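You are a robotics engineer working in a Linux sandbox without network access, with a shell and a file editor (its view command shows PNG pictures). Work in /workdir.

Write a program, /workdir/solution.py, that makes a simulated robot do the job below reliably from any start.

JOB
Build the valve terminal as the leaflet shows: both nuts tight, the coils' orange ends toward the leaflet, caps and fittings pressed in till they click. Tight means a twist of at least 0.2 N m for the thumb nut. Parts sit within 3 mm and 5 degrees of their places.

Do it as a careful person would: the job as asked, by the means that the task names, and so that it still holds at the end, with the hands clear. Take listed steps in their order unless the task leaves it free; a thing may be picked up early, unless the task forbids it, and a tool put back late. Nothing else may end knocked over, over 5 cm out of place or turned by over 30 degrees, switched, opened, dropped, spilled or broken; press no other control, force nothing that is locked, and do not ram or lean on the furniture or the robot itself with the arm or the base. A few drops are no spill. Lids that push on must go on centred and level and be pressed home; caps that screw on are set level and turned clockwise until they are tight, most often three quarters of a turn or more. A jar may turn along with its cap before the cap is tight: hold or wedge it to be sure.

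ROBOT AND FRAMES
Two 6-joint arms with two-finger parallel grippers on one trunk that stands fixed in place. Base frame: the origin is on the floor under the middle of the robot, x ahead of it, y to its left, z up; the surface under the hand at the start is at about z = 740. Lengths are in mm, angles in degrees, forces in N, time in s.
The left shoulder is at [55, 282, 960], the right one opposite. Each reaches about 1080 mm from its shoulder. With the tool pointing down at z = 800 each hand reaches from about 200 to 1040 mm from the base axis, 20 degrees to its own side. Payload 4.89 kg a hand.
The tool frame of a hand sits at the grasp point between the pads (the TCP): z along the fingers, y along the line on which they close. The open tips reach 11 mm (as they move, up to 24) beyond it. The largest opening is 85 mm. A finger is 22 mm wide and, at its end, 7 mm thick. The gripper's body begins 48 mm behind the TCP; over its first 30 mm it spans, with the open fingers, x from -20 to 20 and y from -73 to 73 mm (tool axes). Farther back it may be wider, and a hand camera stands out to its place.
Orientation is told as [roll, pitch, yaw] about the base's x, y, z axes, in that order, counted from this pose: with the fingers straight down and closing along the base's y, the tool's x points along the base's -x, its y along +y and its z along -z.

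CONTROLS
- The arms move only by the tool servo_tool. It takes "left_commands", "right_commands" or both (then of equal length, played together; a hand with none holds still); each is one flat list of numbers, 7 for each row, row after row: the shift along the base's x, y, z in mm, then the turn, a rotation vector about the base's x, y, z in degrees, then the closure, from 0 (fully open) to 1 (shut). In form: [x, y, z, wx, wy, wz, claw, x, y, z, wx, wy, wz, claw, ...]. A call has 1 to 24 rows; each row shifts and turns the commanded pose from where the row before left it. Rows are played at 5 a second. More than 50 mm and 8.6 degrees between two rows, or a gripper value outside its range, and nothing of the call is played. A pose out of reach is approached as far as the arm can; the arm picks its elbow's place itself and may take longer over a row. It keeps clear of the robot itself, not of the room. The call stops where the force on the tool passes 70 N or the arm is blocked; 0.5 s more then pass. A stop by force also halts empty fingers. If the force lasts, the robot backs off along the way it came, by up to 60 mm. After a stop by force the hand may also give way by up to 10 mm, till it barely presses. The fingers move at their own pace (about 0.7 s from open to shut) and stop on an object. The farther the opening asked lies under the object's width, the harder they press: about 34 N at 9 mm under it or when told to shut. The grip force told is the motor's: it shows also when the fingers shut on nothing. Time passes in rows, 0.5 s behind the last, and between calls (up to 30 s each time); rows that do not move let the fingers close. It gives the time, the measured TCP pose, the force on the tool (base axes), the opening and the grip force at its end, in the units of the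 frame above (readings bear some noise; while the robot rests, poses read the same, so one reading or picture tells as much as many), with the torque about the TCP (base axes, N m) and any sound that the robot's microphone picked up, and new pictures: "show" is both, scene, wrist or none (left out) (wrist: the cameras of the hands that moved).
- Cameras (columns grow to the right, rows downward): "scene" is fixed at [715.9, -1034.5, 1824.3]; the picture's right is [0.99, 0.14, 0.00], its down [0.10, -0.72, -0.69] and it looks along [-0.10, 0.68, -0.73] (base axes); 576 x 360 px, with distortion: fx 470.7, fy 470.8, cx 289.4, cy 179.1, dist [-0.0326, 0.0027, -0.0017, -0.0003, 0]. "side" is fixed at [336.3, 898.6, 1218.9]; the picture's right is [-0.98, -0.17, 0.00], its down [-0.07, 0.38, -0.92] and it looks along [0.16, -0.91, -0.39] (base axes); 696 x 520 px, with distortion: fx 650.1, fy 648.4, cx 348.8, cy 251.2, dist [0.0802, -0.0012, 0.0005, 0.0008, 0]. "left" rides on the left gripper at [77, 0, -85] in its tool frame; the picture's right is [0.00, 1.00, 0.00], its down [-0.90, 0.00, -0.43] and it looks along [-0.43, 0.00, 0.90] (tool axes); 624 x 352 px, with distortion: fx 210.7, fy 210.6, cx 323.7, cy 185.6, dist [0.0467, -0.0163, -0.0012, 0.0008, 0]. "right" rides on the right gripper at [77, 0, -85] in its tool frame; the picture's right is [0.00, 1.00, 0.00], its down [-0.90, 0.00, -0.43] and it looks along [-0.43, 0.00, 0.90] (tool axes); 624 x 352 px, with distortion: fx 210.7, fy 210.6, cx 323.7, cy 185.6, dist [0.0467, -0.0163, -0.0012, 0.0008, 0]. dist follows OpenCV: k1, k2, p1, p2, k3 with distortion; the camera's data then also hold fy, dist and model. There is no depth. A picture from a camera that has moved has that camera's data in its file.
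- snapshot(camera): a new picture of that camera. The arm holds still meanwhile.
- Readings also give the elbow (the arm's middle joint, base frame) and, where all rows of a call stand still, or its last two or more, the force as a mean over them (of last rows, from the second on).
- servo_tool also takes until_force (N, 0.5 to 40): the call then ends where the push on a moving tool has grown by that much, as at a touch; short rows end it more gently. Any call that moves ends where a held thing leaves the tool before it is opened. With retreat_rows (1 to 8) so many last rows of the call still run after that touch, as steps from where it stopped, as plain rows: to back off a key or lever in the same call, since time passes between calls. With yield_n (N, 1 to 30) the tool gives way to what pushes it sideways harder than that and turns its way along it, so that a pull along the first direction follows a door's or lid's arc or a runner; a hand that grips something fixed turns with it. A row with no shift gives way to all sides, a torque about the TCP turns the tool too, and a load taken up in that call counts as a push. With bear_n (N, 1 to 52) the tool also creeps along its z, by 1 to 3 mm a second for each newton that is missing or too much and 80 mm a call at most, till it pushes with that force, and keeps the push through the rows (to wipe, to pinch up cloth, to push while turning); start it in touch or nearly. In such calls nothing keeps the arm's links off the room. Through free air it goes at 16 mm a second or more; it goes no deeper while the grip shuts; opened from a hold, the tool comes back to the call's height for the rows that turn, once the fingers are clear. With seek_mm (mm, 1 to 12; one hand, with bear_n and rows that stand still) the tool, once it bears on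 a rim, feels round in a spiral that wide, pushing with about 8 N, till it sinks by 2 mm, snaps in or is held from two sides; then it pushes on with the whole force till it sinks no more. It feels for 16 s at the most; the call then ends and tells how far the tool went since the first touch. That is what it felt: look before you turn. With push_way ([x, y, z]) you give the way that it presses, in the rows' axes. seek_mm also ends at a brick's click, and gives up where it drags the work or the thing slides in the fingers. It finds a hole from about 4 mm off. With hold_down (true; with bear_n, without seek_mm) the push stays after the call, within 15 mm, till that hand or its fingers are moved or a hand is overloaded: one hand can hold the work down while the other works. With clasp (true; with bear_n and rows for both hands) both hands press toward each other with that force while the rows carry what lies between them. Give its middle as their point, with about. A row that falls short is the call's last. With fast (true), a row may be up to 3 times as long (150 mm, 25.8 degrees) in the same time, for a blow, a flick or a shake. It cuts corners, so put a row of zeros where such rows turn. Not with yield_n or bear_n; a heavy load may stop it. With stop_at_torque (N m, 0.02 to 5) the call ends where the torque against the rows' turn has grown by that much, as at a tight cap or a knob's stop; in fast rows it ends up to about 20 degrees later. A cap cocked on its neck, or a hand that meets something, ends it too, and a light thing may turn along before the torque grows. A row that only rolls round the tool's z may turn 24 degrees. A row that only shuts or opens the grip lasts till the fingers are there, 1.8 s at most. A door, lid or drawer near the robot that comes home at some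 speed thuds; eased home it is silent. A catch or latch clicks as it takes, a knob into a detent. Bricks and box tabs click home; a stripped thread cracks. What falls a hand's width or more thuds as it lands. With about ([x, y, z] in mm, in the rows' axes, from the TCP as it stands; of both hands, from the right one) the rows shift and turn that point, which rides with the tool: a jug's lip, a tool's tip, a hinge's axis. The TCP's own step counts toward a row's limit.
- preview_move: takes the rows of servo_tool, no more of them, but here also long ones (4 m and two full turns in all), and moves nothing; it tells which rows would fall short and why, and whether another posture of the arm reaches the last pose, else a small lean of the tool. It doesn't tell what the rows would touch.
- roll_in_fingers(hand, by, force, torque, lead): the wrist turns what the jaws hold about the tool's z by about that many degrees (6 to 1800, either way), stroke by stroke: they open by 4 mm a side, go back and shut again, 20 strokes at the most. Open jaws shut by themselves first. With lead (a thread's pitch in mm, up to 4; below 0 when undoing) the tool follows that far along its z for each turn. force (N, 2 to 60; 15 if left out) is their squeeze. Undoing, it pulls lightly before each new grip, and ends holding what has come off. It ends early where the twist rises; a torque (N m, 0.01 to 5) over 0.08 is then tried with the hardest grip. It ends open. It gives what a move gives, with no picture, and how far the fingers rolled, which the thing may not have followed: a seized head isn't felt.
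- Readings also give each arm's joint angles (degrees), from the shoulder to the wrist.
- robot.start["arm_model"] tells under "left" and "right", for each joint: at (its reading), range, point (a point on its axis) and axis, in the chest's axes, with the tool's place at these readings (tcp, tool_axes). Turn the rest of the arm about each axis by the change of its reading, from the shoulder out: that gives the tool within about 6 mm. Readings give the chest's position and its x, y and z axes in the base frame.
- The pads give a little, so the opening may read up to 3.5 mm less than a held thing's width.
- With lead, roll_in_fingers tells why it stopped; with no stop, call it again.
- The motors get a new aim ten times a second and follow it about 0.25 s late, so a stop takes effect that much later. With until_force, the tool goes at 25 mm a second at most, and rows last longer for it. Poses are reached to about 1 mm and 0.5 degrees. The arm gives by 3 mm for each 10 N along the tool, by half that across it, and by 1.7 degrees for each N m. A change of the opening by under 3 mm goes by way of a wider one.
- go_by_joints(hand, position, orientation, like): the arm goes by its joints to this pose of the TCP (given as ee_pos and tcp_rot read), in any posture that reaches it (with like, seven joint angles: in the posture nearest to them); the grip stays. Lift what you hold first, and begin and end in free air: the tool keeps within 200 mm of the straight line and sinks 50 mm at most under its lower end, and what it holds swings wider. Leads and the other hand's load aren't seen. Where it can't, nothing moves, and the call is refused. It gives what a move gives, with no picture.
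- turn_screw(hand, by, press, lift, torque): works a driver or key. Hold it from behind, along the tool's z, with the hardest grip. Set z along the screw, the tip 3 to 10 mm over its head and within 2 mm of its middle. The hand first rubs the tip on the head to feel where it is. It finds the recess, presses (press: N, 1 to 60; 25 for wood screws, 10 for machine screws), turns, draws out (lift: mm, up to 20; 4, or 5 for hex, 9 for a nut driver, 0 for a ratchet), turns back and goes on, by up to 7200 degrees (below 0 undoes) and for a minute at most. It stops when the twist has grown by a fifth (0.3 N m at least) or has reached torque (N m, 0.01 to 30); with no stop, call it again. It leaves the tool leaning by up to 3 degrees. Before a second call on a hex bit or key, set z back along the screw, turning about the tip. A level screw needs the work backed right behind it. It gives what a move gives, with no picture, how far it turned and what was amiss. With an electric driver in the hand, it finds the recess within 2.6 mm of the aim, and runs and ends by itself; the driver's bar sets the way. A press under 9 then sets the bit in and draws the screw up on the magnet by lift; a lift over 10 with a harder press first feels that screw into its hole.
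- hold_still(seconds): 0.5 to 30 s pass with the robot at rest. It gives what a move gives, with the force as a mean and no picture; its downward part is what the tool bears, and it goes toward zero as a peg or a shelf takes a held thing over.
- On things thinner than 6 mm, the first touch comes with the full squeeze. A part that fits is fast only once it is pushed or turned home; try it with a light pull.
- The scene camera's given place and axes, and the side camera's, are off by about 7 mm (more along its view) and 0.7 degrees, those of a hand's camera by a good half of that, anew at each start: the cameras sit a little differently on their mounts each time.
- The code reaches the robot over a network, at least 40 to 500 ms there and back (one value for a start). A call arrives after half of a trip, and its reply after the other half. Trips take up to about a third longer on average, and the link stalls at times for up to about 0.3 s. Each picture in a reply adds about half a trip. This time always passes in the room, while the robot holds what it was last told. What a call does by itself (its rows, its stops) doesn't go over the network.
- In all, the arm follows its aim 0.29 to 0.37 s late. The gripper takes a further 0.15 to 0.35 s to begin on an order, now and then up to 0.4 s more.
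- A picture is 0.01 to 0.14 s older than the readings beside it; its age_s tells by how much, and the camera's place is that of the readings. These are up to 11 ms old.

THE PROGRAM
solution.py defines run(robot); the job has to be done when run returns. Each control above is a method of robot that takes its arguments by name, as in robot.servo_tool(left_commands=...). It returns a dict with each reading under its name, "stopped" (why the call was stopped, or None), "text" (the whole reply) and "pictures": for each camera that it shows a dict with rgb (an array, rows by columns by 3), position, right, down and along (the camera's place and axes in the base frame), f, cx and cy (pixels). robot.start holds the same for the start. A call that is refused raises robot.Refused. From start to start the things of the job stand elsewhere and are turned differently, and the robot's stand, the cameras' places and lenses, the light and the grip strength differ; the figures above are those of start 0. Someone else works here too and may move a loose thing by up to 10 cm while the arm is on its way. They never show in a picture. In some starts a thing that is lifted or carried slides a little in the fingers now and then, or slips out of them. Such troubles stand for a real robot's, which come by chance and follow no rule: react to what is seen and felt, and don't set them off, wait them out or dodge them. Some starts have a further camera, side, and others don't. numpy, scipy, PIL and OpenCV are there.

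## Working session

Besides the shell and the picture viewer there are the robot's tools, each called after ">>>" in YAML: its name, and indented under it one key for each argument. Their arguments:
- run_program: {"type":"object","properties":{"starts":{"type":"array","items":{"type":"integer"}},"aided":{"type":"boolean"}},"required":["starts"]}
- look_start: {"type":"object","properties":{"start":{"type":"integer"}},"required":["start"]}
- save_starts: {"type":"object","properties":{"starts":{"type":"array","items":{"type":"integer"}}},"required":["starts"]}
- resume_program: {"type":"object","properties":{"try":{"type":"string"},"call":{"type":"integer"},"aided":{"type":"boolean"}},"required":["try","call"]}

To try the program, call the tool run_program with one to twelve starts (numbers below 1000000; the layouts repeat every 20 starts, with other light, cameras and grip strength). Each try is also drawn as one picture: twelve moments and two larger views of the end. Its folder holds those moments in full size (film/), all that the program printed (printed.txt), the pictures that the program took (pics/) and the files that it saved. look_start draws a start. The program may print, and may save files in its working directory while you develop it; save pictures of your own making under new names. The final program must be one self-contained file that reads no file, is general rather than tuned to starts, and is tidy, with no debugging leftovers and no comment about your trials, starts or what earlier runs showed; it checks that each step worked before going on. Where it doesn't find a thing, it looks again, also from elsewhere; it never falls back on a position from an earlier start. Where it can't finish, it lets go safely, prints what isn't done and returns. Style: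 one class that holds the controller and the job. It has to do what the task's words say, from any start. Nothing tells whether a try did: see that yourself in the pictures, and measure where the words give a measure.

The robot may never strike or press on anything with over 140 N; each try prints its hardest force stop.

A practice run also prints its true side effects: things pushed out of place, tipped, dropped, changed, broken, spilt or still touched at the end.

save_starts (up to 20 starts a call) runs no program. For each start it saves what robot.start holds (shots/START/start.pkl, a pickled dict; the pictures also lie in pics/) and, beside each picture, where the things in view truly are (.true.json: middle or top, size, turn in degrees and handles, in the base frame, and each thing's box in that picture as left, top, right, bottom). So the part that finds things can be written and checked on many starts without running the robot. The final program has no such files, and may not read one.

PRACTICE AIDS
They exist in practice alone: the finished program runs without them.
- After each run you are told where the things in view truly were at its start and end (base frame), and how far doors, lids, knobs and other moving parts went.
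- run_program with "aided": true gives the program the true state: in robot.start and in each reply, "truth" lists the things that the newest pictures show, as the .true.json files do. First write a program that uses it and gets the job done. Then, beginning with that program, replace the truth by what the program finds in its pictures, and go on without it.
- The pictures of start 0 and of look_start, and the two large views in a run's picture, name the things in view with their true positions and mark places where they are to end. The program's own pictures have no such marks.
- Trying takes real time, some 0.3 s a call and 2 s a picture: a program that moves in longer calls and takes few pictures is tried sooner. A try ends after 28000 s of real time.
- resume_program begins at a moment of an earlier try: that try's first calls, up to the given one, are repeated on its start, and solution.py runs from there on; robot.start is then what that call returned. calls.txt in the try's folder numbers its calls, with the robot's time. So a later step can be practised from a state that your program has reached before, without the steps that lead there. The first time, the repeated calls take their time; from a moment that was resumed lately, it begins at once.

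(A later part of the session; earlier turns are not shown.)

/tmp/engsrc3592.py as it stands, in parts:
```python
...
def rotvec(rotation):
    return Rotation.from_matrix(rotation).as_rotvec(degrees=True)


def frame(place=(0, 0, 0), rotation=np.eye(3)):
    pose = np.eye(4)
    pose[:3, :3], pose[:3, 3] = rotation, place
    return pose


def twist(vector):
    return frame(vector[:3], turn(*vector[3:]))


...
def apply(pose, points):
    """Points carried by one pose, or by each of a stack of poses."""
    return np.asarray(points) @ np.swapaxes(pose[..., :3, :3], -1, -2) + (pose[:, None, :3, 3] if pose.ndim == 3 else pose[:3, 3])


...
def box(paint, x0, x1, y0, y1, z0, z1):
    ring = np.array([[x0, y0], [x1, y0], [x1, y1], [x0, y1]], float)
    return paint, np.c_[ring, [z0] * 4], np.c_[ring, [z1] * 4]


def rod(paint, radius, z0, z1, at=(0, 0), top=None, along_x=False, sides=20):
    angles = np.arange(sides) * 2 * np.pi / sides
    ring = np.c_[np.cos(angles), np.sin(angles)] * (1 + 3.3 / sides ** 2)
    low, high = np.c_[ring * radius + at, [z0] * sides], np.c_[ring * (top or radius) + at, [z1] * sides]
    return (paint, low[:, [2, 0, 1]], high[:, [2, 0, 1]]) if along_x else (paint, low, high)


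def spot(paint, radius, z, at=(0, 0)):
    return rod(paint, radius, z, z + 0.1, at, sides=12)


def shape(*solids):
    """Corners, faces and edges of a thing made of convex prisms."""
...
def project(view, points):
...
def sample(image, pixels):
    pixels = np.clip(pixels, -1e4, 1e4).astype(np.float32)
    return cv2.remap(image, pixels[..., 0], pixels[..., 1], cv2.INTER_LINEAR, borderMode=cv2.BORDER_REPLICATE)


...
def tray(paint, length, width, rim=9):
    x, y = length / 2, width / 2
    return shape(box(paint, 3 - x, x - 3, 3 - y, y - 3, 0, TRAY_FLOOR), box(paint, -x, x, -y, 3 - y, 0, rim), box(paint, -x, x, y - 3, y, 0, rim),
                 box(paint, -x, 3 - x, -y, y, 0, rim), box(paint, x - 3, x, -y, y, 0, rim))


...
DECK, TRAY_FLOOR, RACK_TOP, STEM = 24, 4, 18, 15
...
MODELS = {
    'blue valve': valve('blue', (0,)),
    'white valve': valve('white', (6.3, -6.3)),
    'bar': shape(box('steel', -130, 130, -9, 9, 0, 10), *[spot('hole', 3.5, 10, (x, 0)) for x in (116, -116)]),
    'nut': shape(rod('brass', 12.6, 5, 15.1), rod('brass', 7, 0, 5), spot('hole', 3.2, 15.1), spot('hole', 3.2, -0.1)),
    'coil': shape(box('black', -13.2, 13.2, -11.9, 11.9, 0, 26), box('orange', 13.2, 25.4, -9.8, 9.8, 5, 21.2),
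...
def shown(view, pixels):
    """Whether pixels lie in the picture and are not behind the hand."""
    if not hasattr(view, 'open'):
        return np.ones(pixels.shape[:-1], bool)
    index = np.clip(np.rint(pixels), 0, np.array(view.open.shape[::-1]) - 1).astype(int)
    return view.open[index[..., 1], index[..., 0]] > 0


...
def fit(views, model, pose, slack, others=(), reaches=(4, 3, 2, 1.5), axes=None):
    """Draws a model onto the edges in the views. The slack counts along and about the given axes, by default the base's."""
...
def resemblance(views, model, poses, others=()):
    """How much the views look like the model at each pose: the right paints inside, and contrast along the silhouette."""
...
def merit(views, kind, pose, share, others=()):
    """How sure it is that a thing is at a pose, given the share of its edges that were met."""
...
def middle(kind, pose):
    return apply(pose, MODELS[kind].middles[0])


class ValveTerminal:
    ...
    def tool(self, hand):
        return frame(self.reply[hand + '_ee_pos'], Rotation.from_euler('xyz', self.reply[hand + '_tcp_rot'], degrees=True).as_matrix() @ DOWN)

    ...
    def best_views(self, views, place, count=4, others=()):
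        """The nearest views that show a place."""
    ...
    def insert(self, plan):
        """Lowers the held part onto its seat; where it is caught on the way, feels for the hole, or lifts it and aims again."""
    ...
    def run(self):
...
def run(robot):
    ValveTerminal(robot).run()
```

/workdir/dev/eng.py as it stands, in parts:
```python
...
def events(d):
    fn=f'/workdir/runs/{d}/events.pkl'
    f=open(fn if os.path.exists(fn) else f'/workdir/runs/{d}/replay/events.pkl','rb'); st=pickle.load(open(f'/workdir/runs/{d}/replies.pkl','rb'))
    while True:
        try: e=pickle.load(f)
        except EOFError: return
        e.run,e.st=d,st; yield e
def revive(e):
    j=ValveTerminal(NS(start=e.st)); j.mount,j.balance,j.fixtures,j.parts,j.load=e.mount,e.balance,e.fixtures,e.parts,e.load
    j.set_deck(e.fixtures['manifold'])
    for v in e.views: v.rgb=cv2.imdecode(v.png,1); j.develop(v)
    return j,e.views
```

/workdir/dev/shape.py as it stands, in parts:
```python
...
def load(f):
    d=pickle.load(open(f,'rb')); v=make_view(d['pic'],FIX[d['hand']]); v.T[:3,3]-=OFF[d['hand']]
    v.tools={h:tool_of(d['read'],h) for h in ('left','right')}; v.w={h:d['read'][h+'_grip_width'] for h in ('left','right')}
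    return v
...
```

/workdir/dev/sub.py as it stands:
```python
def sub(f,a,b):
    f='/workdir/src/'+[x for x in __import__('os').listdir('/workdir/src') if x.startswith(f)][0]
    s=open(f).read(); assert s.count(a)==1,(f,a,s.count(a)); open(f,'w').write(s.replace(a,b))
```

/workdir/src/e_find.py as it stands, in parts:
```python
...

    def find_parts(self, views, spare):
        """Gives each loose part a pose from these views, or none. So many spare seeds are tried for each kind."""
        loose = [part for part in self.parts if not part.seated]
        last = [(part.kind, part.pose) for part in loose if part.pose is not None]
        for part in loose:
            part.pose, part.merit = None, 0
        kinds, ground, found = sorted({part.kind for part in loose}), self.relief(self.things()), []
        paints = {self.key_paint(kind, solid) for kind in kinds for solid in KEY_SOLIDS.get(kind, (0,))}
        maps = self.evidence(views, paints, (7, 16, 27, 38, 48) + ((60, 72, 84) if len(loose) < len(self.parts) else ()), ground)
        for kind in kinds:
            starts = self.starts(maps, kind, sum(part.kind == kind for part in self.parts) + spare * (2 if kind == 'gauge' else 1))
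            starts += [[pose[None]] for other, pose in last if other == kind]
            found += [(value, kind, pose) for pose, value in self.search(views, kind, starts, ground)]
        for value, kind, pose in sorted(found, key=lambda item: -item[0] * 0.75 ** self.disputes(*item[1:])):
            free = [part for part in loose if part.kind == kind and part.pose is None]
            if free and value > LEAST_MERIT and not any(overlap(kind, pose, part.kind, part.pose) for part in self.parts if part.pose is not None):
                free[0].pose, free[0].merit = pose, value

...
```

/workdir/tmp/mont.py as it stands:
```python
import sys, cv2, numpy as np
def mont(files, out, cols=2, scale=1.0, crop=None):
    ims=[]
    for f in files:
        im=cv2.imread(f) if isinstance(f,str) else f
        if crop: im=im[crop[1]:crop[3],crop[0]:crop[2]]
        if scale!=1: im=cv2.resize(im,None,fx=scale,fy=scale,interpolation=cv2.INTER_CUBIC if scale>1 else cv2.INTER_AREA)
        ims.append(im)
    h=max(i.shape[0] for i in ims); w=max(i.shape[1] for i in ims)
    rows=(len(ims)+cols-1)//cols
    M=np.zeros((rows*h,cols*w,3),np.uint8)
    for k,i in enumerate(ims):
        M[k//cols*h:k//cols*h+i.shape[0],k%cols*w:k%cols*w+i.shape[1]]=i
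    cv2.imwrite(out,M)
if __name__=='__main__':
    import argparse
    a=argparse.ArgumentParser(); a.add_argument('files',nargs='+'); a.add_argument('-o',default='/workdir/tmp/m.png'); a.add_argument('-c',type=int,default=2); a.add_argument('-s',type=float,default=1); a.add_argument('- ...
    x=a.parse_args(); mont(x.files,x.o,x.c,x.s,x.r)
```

View /workdir/tmp/a.png

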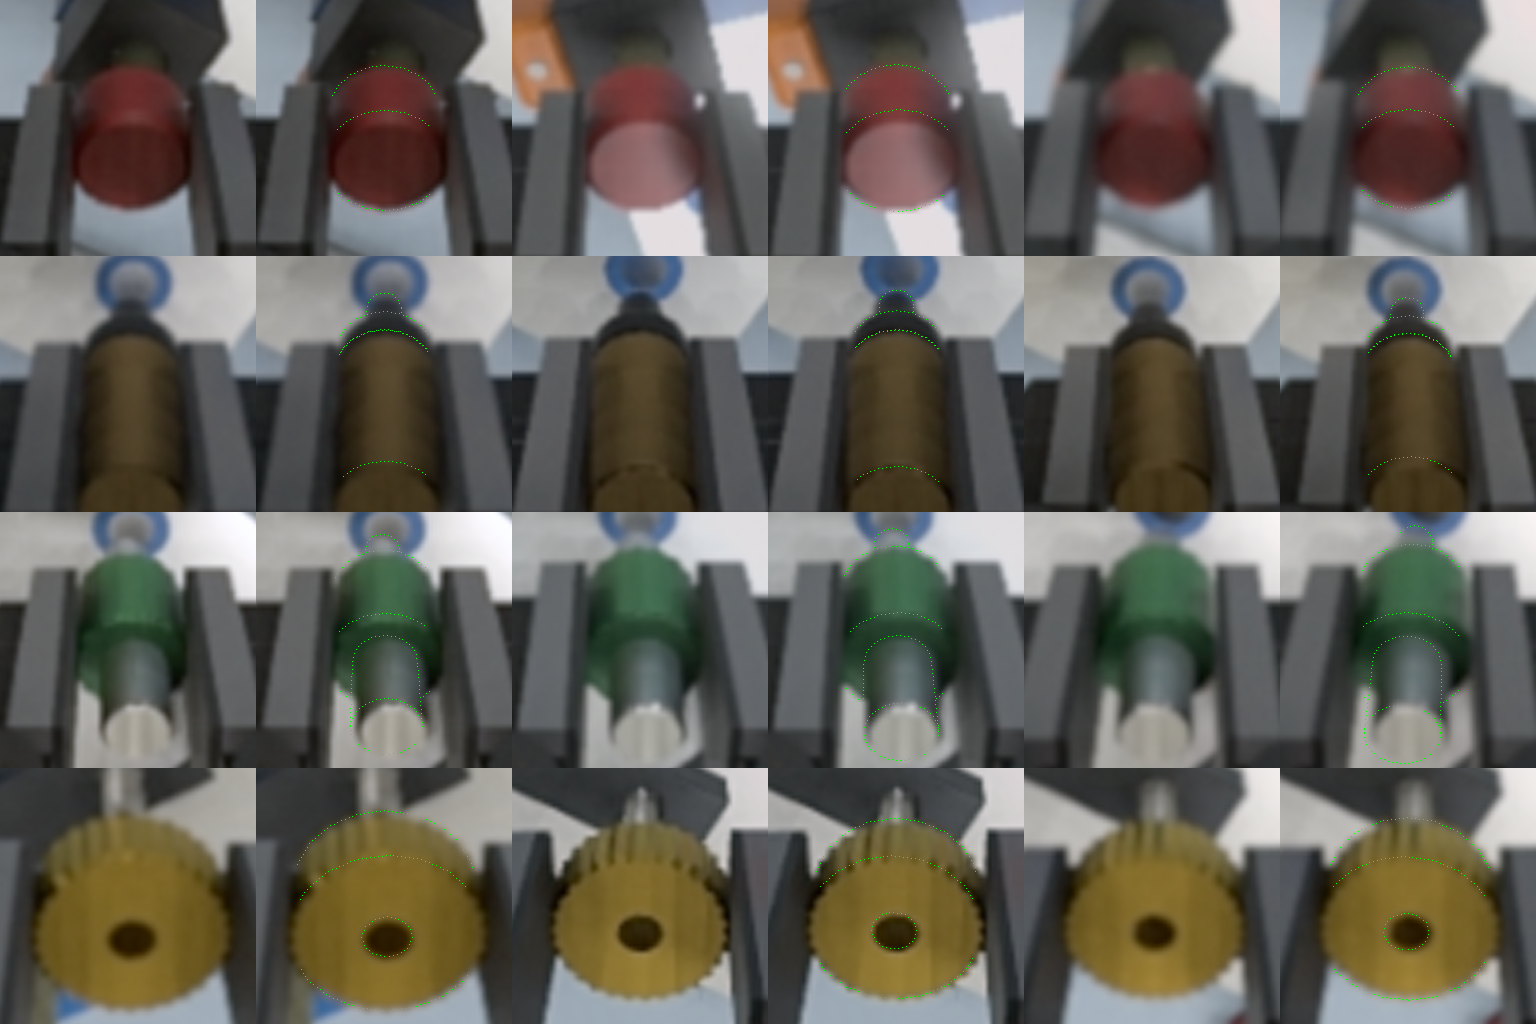

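```bash
cd /workdir && cat > dev/t15.py <<'E'
exec(open('dev/eng.py').read())
G=pickle.load(open('tmp/grips.pkl','rb'))
M={
'cap':(lambda p:shape(rod('red',p[0],p[1],p[2]),rod('red',p[0],p[2],p[3],top=p[4])),[9.1,0,12,13.8,8.2]),
'cap1':(lambda p:shape(rod('red',p[0],p[1],p[2],top=p[3])),[9.1,0,13.8,8.4]),
'nut':(lambda p:shape(rod('brass',p[0],p[1],p[2]),rod('brass',7,0,p[1]),spot('hole',p[3],p[2])),[12.6,5,15.1,3.2]),
'silencer':(lambda p:shape(rod('brown',p[0],p[1],p[2],top=p[3]),rod('black',p[4],p[5],p[1]),rod('black',p[6],p[7],p[5],sides=12)),[7.7,20.5,50,6.5,7.8,15,3,0]),
'green fitting':(lambda p:shape(rod('green',p[0],p[1],p[2],top=p[3]),rod('metal',p[4],p[2],p[5]),rod('metal',p[6],0,p[1],sides=12)),[8.6,15,32.5,8.4,4.5,46,3]),
'gauge':(lambda p:shape(rod('black',p[0],p[1],p[2]),rod('dial',p[3],p[2],p[2]+.2),rod('brass',6.5,15,p[1]),rod('metal',3,0,15,sides=12)),[19.6,26,46,18.6]),
'coil':(lambda p:shape(box('black',-p[0],p[0],-p[1],p[1],0,p[2]),box('orange',p[0],p[3],-p[4],p[4],p[5],p[6]),spot('hole',p[7],p[2]),spot('dial',p[8],p[6],(p[9],0))),[13.2,11.9,26,25.4,9.8,5,21.2,5,1.9,21.2]),
}
for name in sys.argv[1:]:
    kind=name.rstrip('1'); make,p=M[name]; p=np.array(p,float)
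    E=[];seen=set()
    for e in G:
        key=(e.run,id(e.load.part),round(e.load.width,1),kind)
        if e.load.part.kind==kind and not (e.run.endswith('11') and e.n>150):
            j,V=revive(e); P=V[0].tool@e.load.grip
            if abs(e.load.grip[2,2])>0.6: E.append((V[0],P))
    E=E[::max(1,len(E)//14)]
    def score(p):
        m=make(p); t=0; xs=[]
        for v,P in E:
            ax=frame(apply(P,m.middles[0]),v.tool[:3,:3]); Q,s=fit([v],m,P,[.5,.2,.05,.05,.1,.1],axes=ax,reaches=(2.5,1.5,1.5))
            d=(inv(ax)@Q@inv(P)@ax)[0,3]; t+=s-0.03*min(d*d,2); xs.append(d)
        return t/len(E),np.median(xs)
    best,x=score(p); print(name,len(E),'start',round(best,3),round(x,2))
    for step in (.6,.3,.15):
        for _ in range(2):
            for i in range(len(p)):
                for s in (step,-step):
                    q=p.copy(); q[i]+=s; v,xx=score(q)
                    if v>best+.001: best,p,x=v,q,xx; break
    print(name,round(best,3),round(x,2),p,flush=True)
E
(timeout 560 python3 dev/t15.py cap cap1 nut gauge > tmp/o1.txt 2>&1 &) ; timeout 560 python3 dev/t15.py silencer 'green fitting' coil; sleep 5; cat tmp/o1.txt
```

```text
silencer 22 start 0.44 -0.4
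silencer 0.538 -0.52 [ 7.7  20.8  49.4   6.35  7.8  14.25  3.45  0.75]
green fitting 9 start 0.493 -0.22
green fitting 0.547 -0.16 [ 8.6  15.3  32.65  8.1   4.8  46.    2.7 ]
coil 20 start 0.523 -0.19
coil 0.568 -0.07 [12.9  11.75 26.15 24.8   9.8   5.   21.8   4.7   1.9  21.5 ]
cap 18 start 0.483 -0.09
cap 0.5 -0.14 [ 9.1 -0.3 12.  13.8  8.2]
cap1 18 start 0.544 -0.01
cap1 0.651 -0.35 [ 9.55  0.15 13.8   8.1 ]
nut 22 start 0.568 -0.19
nut 0.603 -0.17 [12.45  5.   15.1   3.2 ]
gauge 9 start 0.552 -0.5
gauge 0.576 -0.39 [19.75 26.6  46.   18.6 ]
```

```bash
cd /workdir && cp -r src src_v2 && python3 - <<'E'
import sys; sys.path.insert(0,'dev')
from sub import sub
sub('b_',"'nut': shape(rod('brass', 12.6, 5, 15.1)","'nut': shape(rod('brass', 12.5, 5, 15.1)")
sub('b_',"""box('black', -13.2, 13.2, -11.9, 11.9, 0, 26), box('orange', 13.2, 25.4, -9.8, 9.8, 5, 21.2),
                  spot('hole', 5, 26), spot('hole', 5, -0.1), spot('dial', 1.9, 21.2, (21.2, 0))),""","""box('black', -13, 13, -11.8, 11.8, 0, 26.1), box('orange', 13, 25.1, -9.8, 9.8, 5, 21.5),
                  spot('hole', 4.8, 26.1), spot('hole', 4.8, -0.1), spot('dial', 1.9, 21.5, (21.4, 0))),""")
sub('b_',"'cap': shape(rod('red', 9.25, 0, 12.7), spot","'cap': shape(rod('red', 9.5, 0, 13.8, top=8.1), spot")
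sub('b_',"rod('brown', 7.7, 20.5, 49.8, top=6.9), rod('black', 7.8, 15, 20.5), rod('black', 3, 0, 15, sides=12)","rod('brown', 7.7, 20.7, 49.6, top=6.4), rod('black', 7.8, 15, 20.7), rod('black', 3.2, 0, 15, sides=12)")
sub('b_',"rod('green', 8.6, 15, 32.5), rod('metal', 4.75, 32.5, 46)","rod('green', 8.6, 15, 32.6, top=8.1), rod('metal', 4.8, 32.6, 46)")
sub('b_',"MARKS = {'coil': ((21.2, 0, 21.2), (21.2, 0, 5), 5.5, 250), 'cap': ((0, 0, 0), (0, 0, 12.7), 6.8, 400)}","MARKS = {'coil': ((21.4, 0, 21.5), (21.4, 0, 5), 5.5, 250), 'cap': ((0, 0, 0), (0, 0, 13.8), 6.5, 400)}")
E
cat > dev/t16.py <<'E'
exec(open('dev/eng.py').read())
G=pickle.load(open('tmp/grips.pkl','rb'))
res=[]
for e in G[int(sys.argv[1])::2]:
    j,V=revive(e); view=V[0]; kind=e.load.part.kind
    model, pose = MODELS[kind], view.tool @ e.load.grip
    axes = frame(middle(kind, pose), view.tool[:3, :3])
    worth = lambda option: merit([view], kind, *option)
    def best(steps,slack,count):
        trials = np.array([axes @ twist(step) @ inv(axes) @ pose for step in steps])
        starts = [pose, *trials[np.argsort(-resemblance([view], model, trials))[:count]]]
        return max((fit([view], model, start, slack, axes=axes) for start in starts), key=worth)
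    kept = fit([view], model, pose, [0.7, 0.2, 0.15, 0.05, 0.3, 0.1], axes=axes)
    sunk = best(np.outer(np.arange(2,14,1.5),[0,0,1,0,0,0]),[0.15,0.2,2,0.05,0.5,0.1],3)
    swung = best(j.random.normal(size=(400, 6)) * [4, 0, 4, 0, 9, 0] * j.random.random((400, 1)),[3, 0.2, 3, 0.05, 6, 0.1],4)
    r=[]
    for o in (kept,sunk,swung):
        D=inv(axes) @ o[0] @ inv(pose) @ axes; r+=[worth(o),D[0,3],D[2,3],rotvec(D[:3,:3])[1]]
    res.append((e.run[9:],e.n,kind,r))
pickle.dump(res,open(f'tmp/t16_{sys.argv[1]}.pkl','wb'))
E
python3 dev/t16.py 0 & python3 dev/t16.py 1; wait; cat > dev/t17.py <<'E'
import pickle,numpy as np
np.set_printoptions(suppress=True,linewidth=200,precision=2)
R=pickle.load(open('tmp/t16_0.pkl','rb'))+pickle.load(open('tmp/t16_1.pkl','rb'))
for k in sorted({r[2] for r in R}):
    A=np.array([r[3] for r in R if r[2]==k]); print('==',k,len(A),'med',np.median(A,0),'ratios',np.median(A[:,4]/A[:,0]).round(2),np.median(A[:,8]/A[:,0]).round(2))
    for r in sorted([r for r in R if r[2]==k],key=lambda r:(int(r[0]),r[1])):
        a=r[3]
        if (a[4]>1.15*a[0] or a[8]>1.25*a[0]) and not (r[0]=='11' and r[1]>170): print('   ',r[0],r[1],'k%.2f x%.1f'%(a[0],a[1]),'| s%.2f x%.1f z%.1f'%(a[4]/a[0],a[5],a[6]),'| w%.2f x%.1f z%.1f r%.0f'%(a[8]/a[0],*a[9:]))
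E
python3 dev/t17.py
```

```text
== bar 13 med [ 0.82  0.    0.08 -0.2   0.88  0.    1.54  0.06  0.88  0.63  1.17 -0.08] ratios 1.02 1.04
    7 109 k0.72 x0.0 | s1.24 x-0.0 z3.1 | w1.27 x5.3 z3.2 r-1
    18 165 k0.67 x0.6 | s1.17 x0.1 z-2.6 | w1.32 x2.5 z-2.6 r1
== blue valve 24 med [ 0.63 -0.19  0.08 -0.05  0.64 -0.15  0.14 -0.12  0.65 -0.42  0.43 -0.27] ratios 1.01 1.02
    8 83 k0.56 x-0.3 | s1.16 x-0.2 z0.0 | w1.19 x-0.4 z0.4 r-0
== cap 36 med [ 0.5  -0.28 -0.01  0.03  0.49 -0.03 -0.34  0.06  0.53 -0.5   0.34  0.76] ratios 1.0 1.04
    2 377 k0.42 x0.0 | s1.04 x-0.0 z0.2 | w1.32 x-3.1 z3.7 r-0
    6 334 k0.50 x-0.2 | s0.98 x-0.0 z-0.2 | w1.31 x-1.3 z1.4 r2
== coil 39 med [ 0.56 -0.1  -0.01 -0.03  0.55 -0.03 -0.1  -0.1   0.6  -0.15  0.02 -0.13] ratios 1.01 1.03
    12 177 k0.13 x1.9 | s2.40 x-0.0 z3.5 | w5.78 x-0.6 z3.3 r11
    12 226 k0.37 x0.1 | s1.01 x-0.1 z0.3 | w1.33 x-1.3 z1.5 r-1
    18 296 k0.42 x1.0 | s1.21 x0.0 z1.4 | w1.33 x0.1 z1.2 r2
    18 327 k0.44 x1.1 | s1.22 x0.0 z1.5 | w1.35 x-0.1 z1.4 r2
== gauge 9 med [ 0.52 -0.53 -0.03 -0.04  0.51 -0.11 -0.58  0.01  0.49 -0.52 -0.28  1.04] ratios 0.99 1.03
== green fitting 9 med [ 0.47 -0.24  0.   -0.02  0.46 -0.02 -0.36 -0.08  0.48 -0.53  0.98 -0.08] ratios 1.0 1.02
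== nut 30 med [ 0.66 -0.17  0.    0.06  0.66 -0.02 -0.1   0.15  0.73 -0.2  -0.09  1.64] ratios 1.0 1.09
    11 153 k0.54 x0.5 | s0.99 x0.0 z0.5 | w1.26 x0.7 z-0.4 r-4
    11 162 k0.18 x-0.2 | s1.01 x-0.0 z-0.2 | w1.35 x0.7 z-0.3 r-12
    18 261 k0.43 x-0.5 | s1.01 x-0.0 z-0.9 | w1.37 x0.5 z-2.1 r-10
== silencer 23 med [ 0.51 -0.43 -0.01 -0.01  0.49 -0.04 -0.57 -0.15  0.55 -0.88  0.31  0.45] ratios 1.0 1.04
    9 324 k0.25 x1.2 | s1.11 x0.0 z2.0 | w2.56 x-1.1 z-4.9 r6
    17 503 k0.23 x1.1 | s1.01 x-0.0 z2.7 | w2.65 x-2.3 z-4.5 r10
    18 464 k0.10 x1.8 | s1.16 x-0.0 z3.7 | w3.79 x1.2 z-6.8 r3
    18 521 k0.52 x-0.2 | s1.00 x-0.0 z-0.1 | w1.26 x-1.0 z1.6 r5
== white valve 24 med [ 0.46 -0.19 -0.01 -0.14  0.47 -0.07 -0.07 -0.13  0.47 -0.33  0.11 -0.37] ratios 1.01 1.02
    8 67 k0.39 x-0.9 | s1.62 x-0.1 z6.2 | w1.61 x-0.5 z6.7 r-1
    11 54 k0.43 x0.6 | s1.18 x-0.2 z1.2 | w1.32 x-0.5 z1.6 r-2
```

```bash
cd /workdir && cat > dev/t14.py <<'E'
exec(open('dev/eng.py').read())
ims=[]
for s in (7,1,9,18,13,2):
    e=next(e for e in events(f'013_start{s}') if e.tag=='find_parts')
    j,V=revive(e)
    xs=np.arange(440,-380,-1.6); ys=np.arange(-250,-760,-1.6)
    P=apply(j.deck,np.stack(np.broadcast_arrays(xs[:,None],ys,-DECK+4.),-1).reshape(-1,3)).reshape(len(xs),len(ys),3)
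    best=np.zeros(P.shape[:2]); im=np.zeros(P.shape,np.float32)
    for v in V:
        px=project(v,P); w=shown(v,px)/norm(P-v.pose[:3,3],axis=2); m=w>best; im[m]=sample(v.image,px)[m]; best[m]=w[m]
    im=np.clip(im*1.2,0,255).astype(np.uint8)[:,:,::-1].copy()
    for x in range(-300,441,100): cv2.putText(im,str(x),(0,int((440-x)/1.6)),0,.4,(0,0,255)); cv2.line(im,(0,int((440-x)/1.6)),(8,int((440-x)/1.6)),(0,0,255))
    for y in range(-300,-760,-100): cv2.putText(im,str(y),(int((-250-y)/1.6),12),0,.4,(0,0,255)); cv2.line(im,(int((-250-y)/1.6),0),(int((-250-y)/1.6),20),(0,0,255))
    ims.append(im)
cv2.imwrite('tmp/a.png',np.hstack(ims))
E
python3 dev/t14.py; sed -n '/#9[2-5] /p' runs/013_start6/log.txt | cut -c1-200
```

```text
    #92 277s l servo 13 {'until_force': 5} [684.1, -22.5, 783.0] [0.2, 0.2, -89.9] F [-0.4, -0.5, -0.2] w 25.2 
    #93 278s l servo 2  [684.1, -21.2, 783.9] [-0.2, -0.4, -89.9] F [-0.6, 1.2, 0.4] w 25.2 
    #94 279s l servo 2  [683.9, -21.4, 783.9] [0.2, 0.2, -89.9] F [-0.1, 1.0, 1.3] w 25.2 
    #95 281s l servo 4 {'until_force': 5} [684.2, -21.5, 773.7] [-0.4, 0.0, -90.1] F [0.6, 0.1, 0.1] w 25.2 ["stopped in row 4 (left hand): the force on the tool changed by as much as was asked; the c
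```

View /workdir/tmp/a.png

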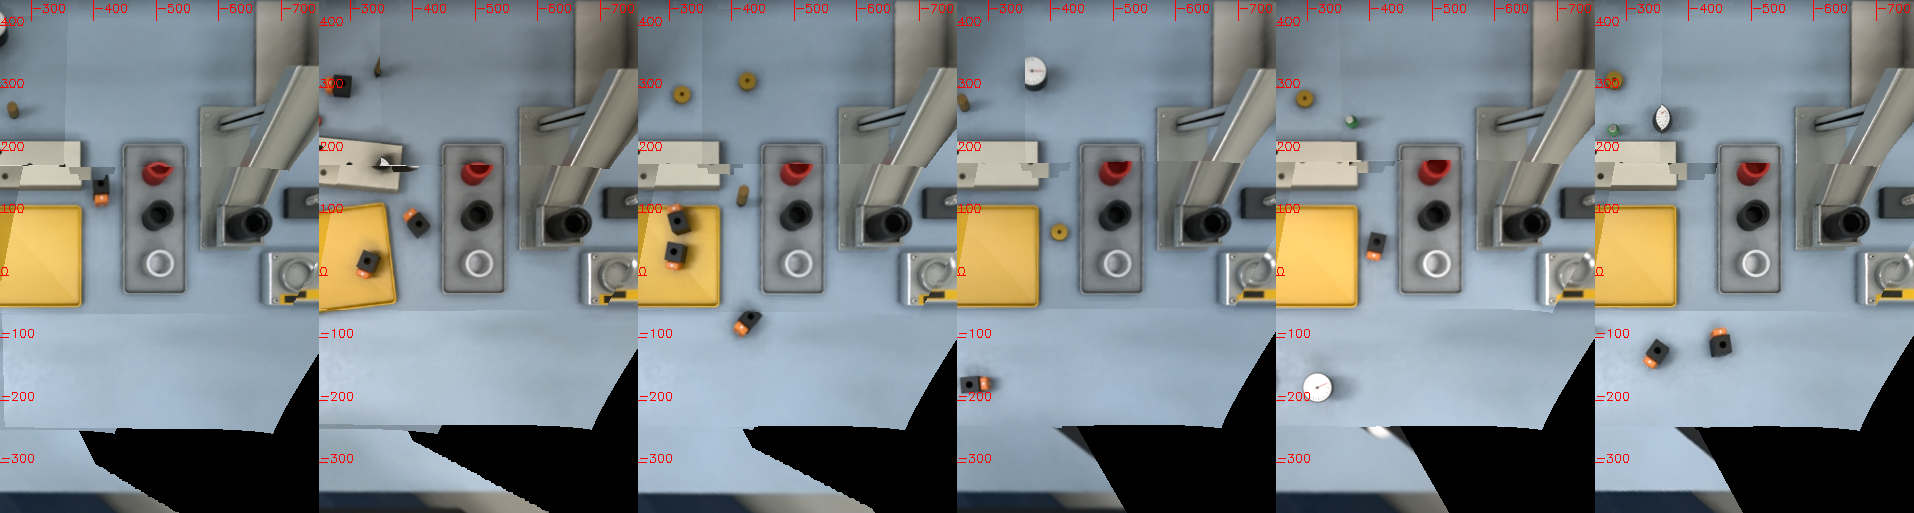

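```bash
cd /workdir && cat > dev/t14.py <<'E'
exec(open('dev/eng.py').read())
for s in (7,9):
    e=next(e for e in events(f'013_start{s}') if e.tag=='find_parts')
    j,V=revive(e)
    for name,at in (('red',(165,-497)),('black',(92,-500)),('white',(17,-502))):
        vs=j.best_views(V,apply(j.deck,(*at,0)),5); best=(0,)
        for r in (17,18,19,20,21,22):
            for h in (22,26,30,34,38,42):
                m=shape(rod('x',r,0,h)); P,q=fit(vs,m,j.deck@frame((*at,4-DECK)),[5,5,.01,.01,.01,.01],reaches=(6,4,2,1.5))
                if q>best[0]: best=(round(q,2),r,h,apply(inv(j.deck),P[:3,3]).round(1))
        print(s,name,best)
    vs=j.best_views(V,apply(j.deck,(90,-497,0)),6); best=(0,)
    for L in (236,240,244):
        for W in (98,100,102):
            P,q=fit(vs,tray('x',L,W),j.deck@frame((90,-497,-DECK)),[5,5,.01,.01,.01,1],reaches=(5,3,2))
            if q>best[0]: best=(round(q,2),L,W,apply(inv(j.deck),P[:3,3]).round(1))
    print(best)
E
python3 dev/t14.py; sed -n 142,147p runs/013_start11/calls.txt | cut -c1-200; grep -c . runs/013_start11/calls.txt
```

```text
7 red (0.53, 19, 26, array([ 162.3, -495.8,  -20. ]))
7 black (0.54, 19, 26, array([  89.9, -495.1,  -20. ]))
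7 white (0.39, 19, 26, array([  17.8, -495.3,  -20. ]))
(0.41, 240, 98, array([  89.9, -496.3,  -24. ]))
9 red (0.52, 19, 26, array([ 162.5, -496.7,  -20. ]))
9 black (0.54, 19, 26, array([  89.6, -495.5,  -20. ]))
9 white (0.39, 18, 22, array([  18.9, -498.8,  -20. ]))
(0.42, 236, 98, array([  90.2, -496.8,  -24. ]))
142 532.5 s servo_tool
143 599.3 s roll_in_fingers
144 601.5 s servo_tool
145 608.5 s servo_tool
146 613.2 s servo_tool
147 616.9 s servo_tool
1473
```

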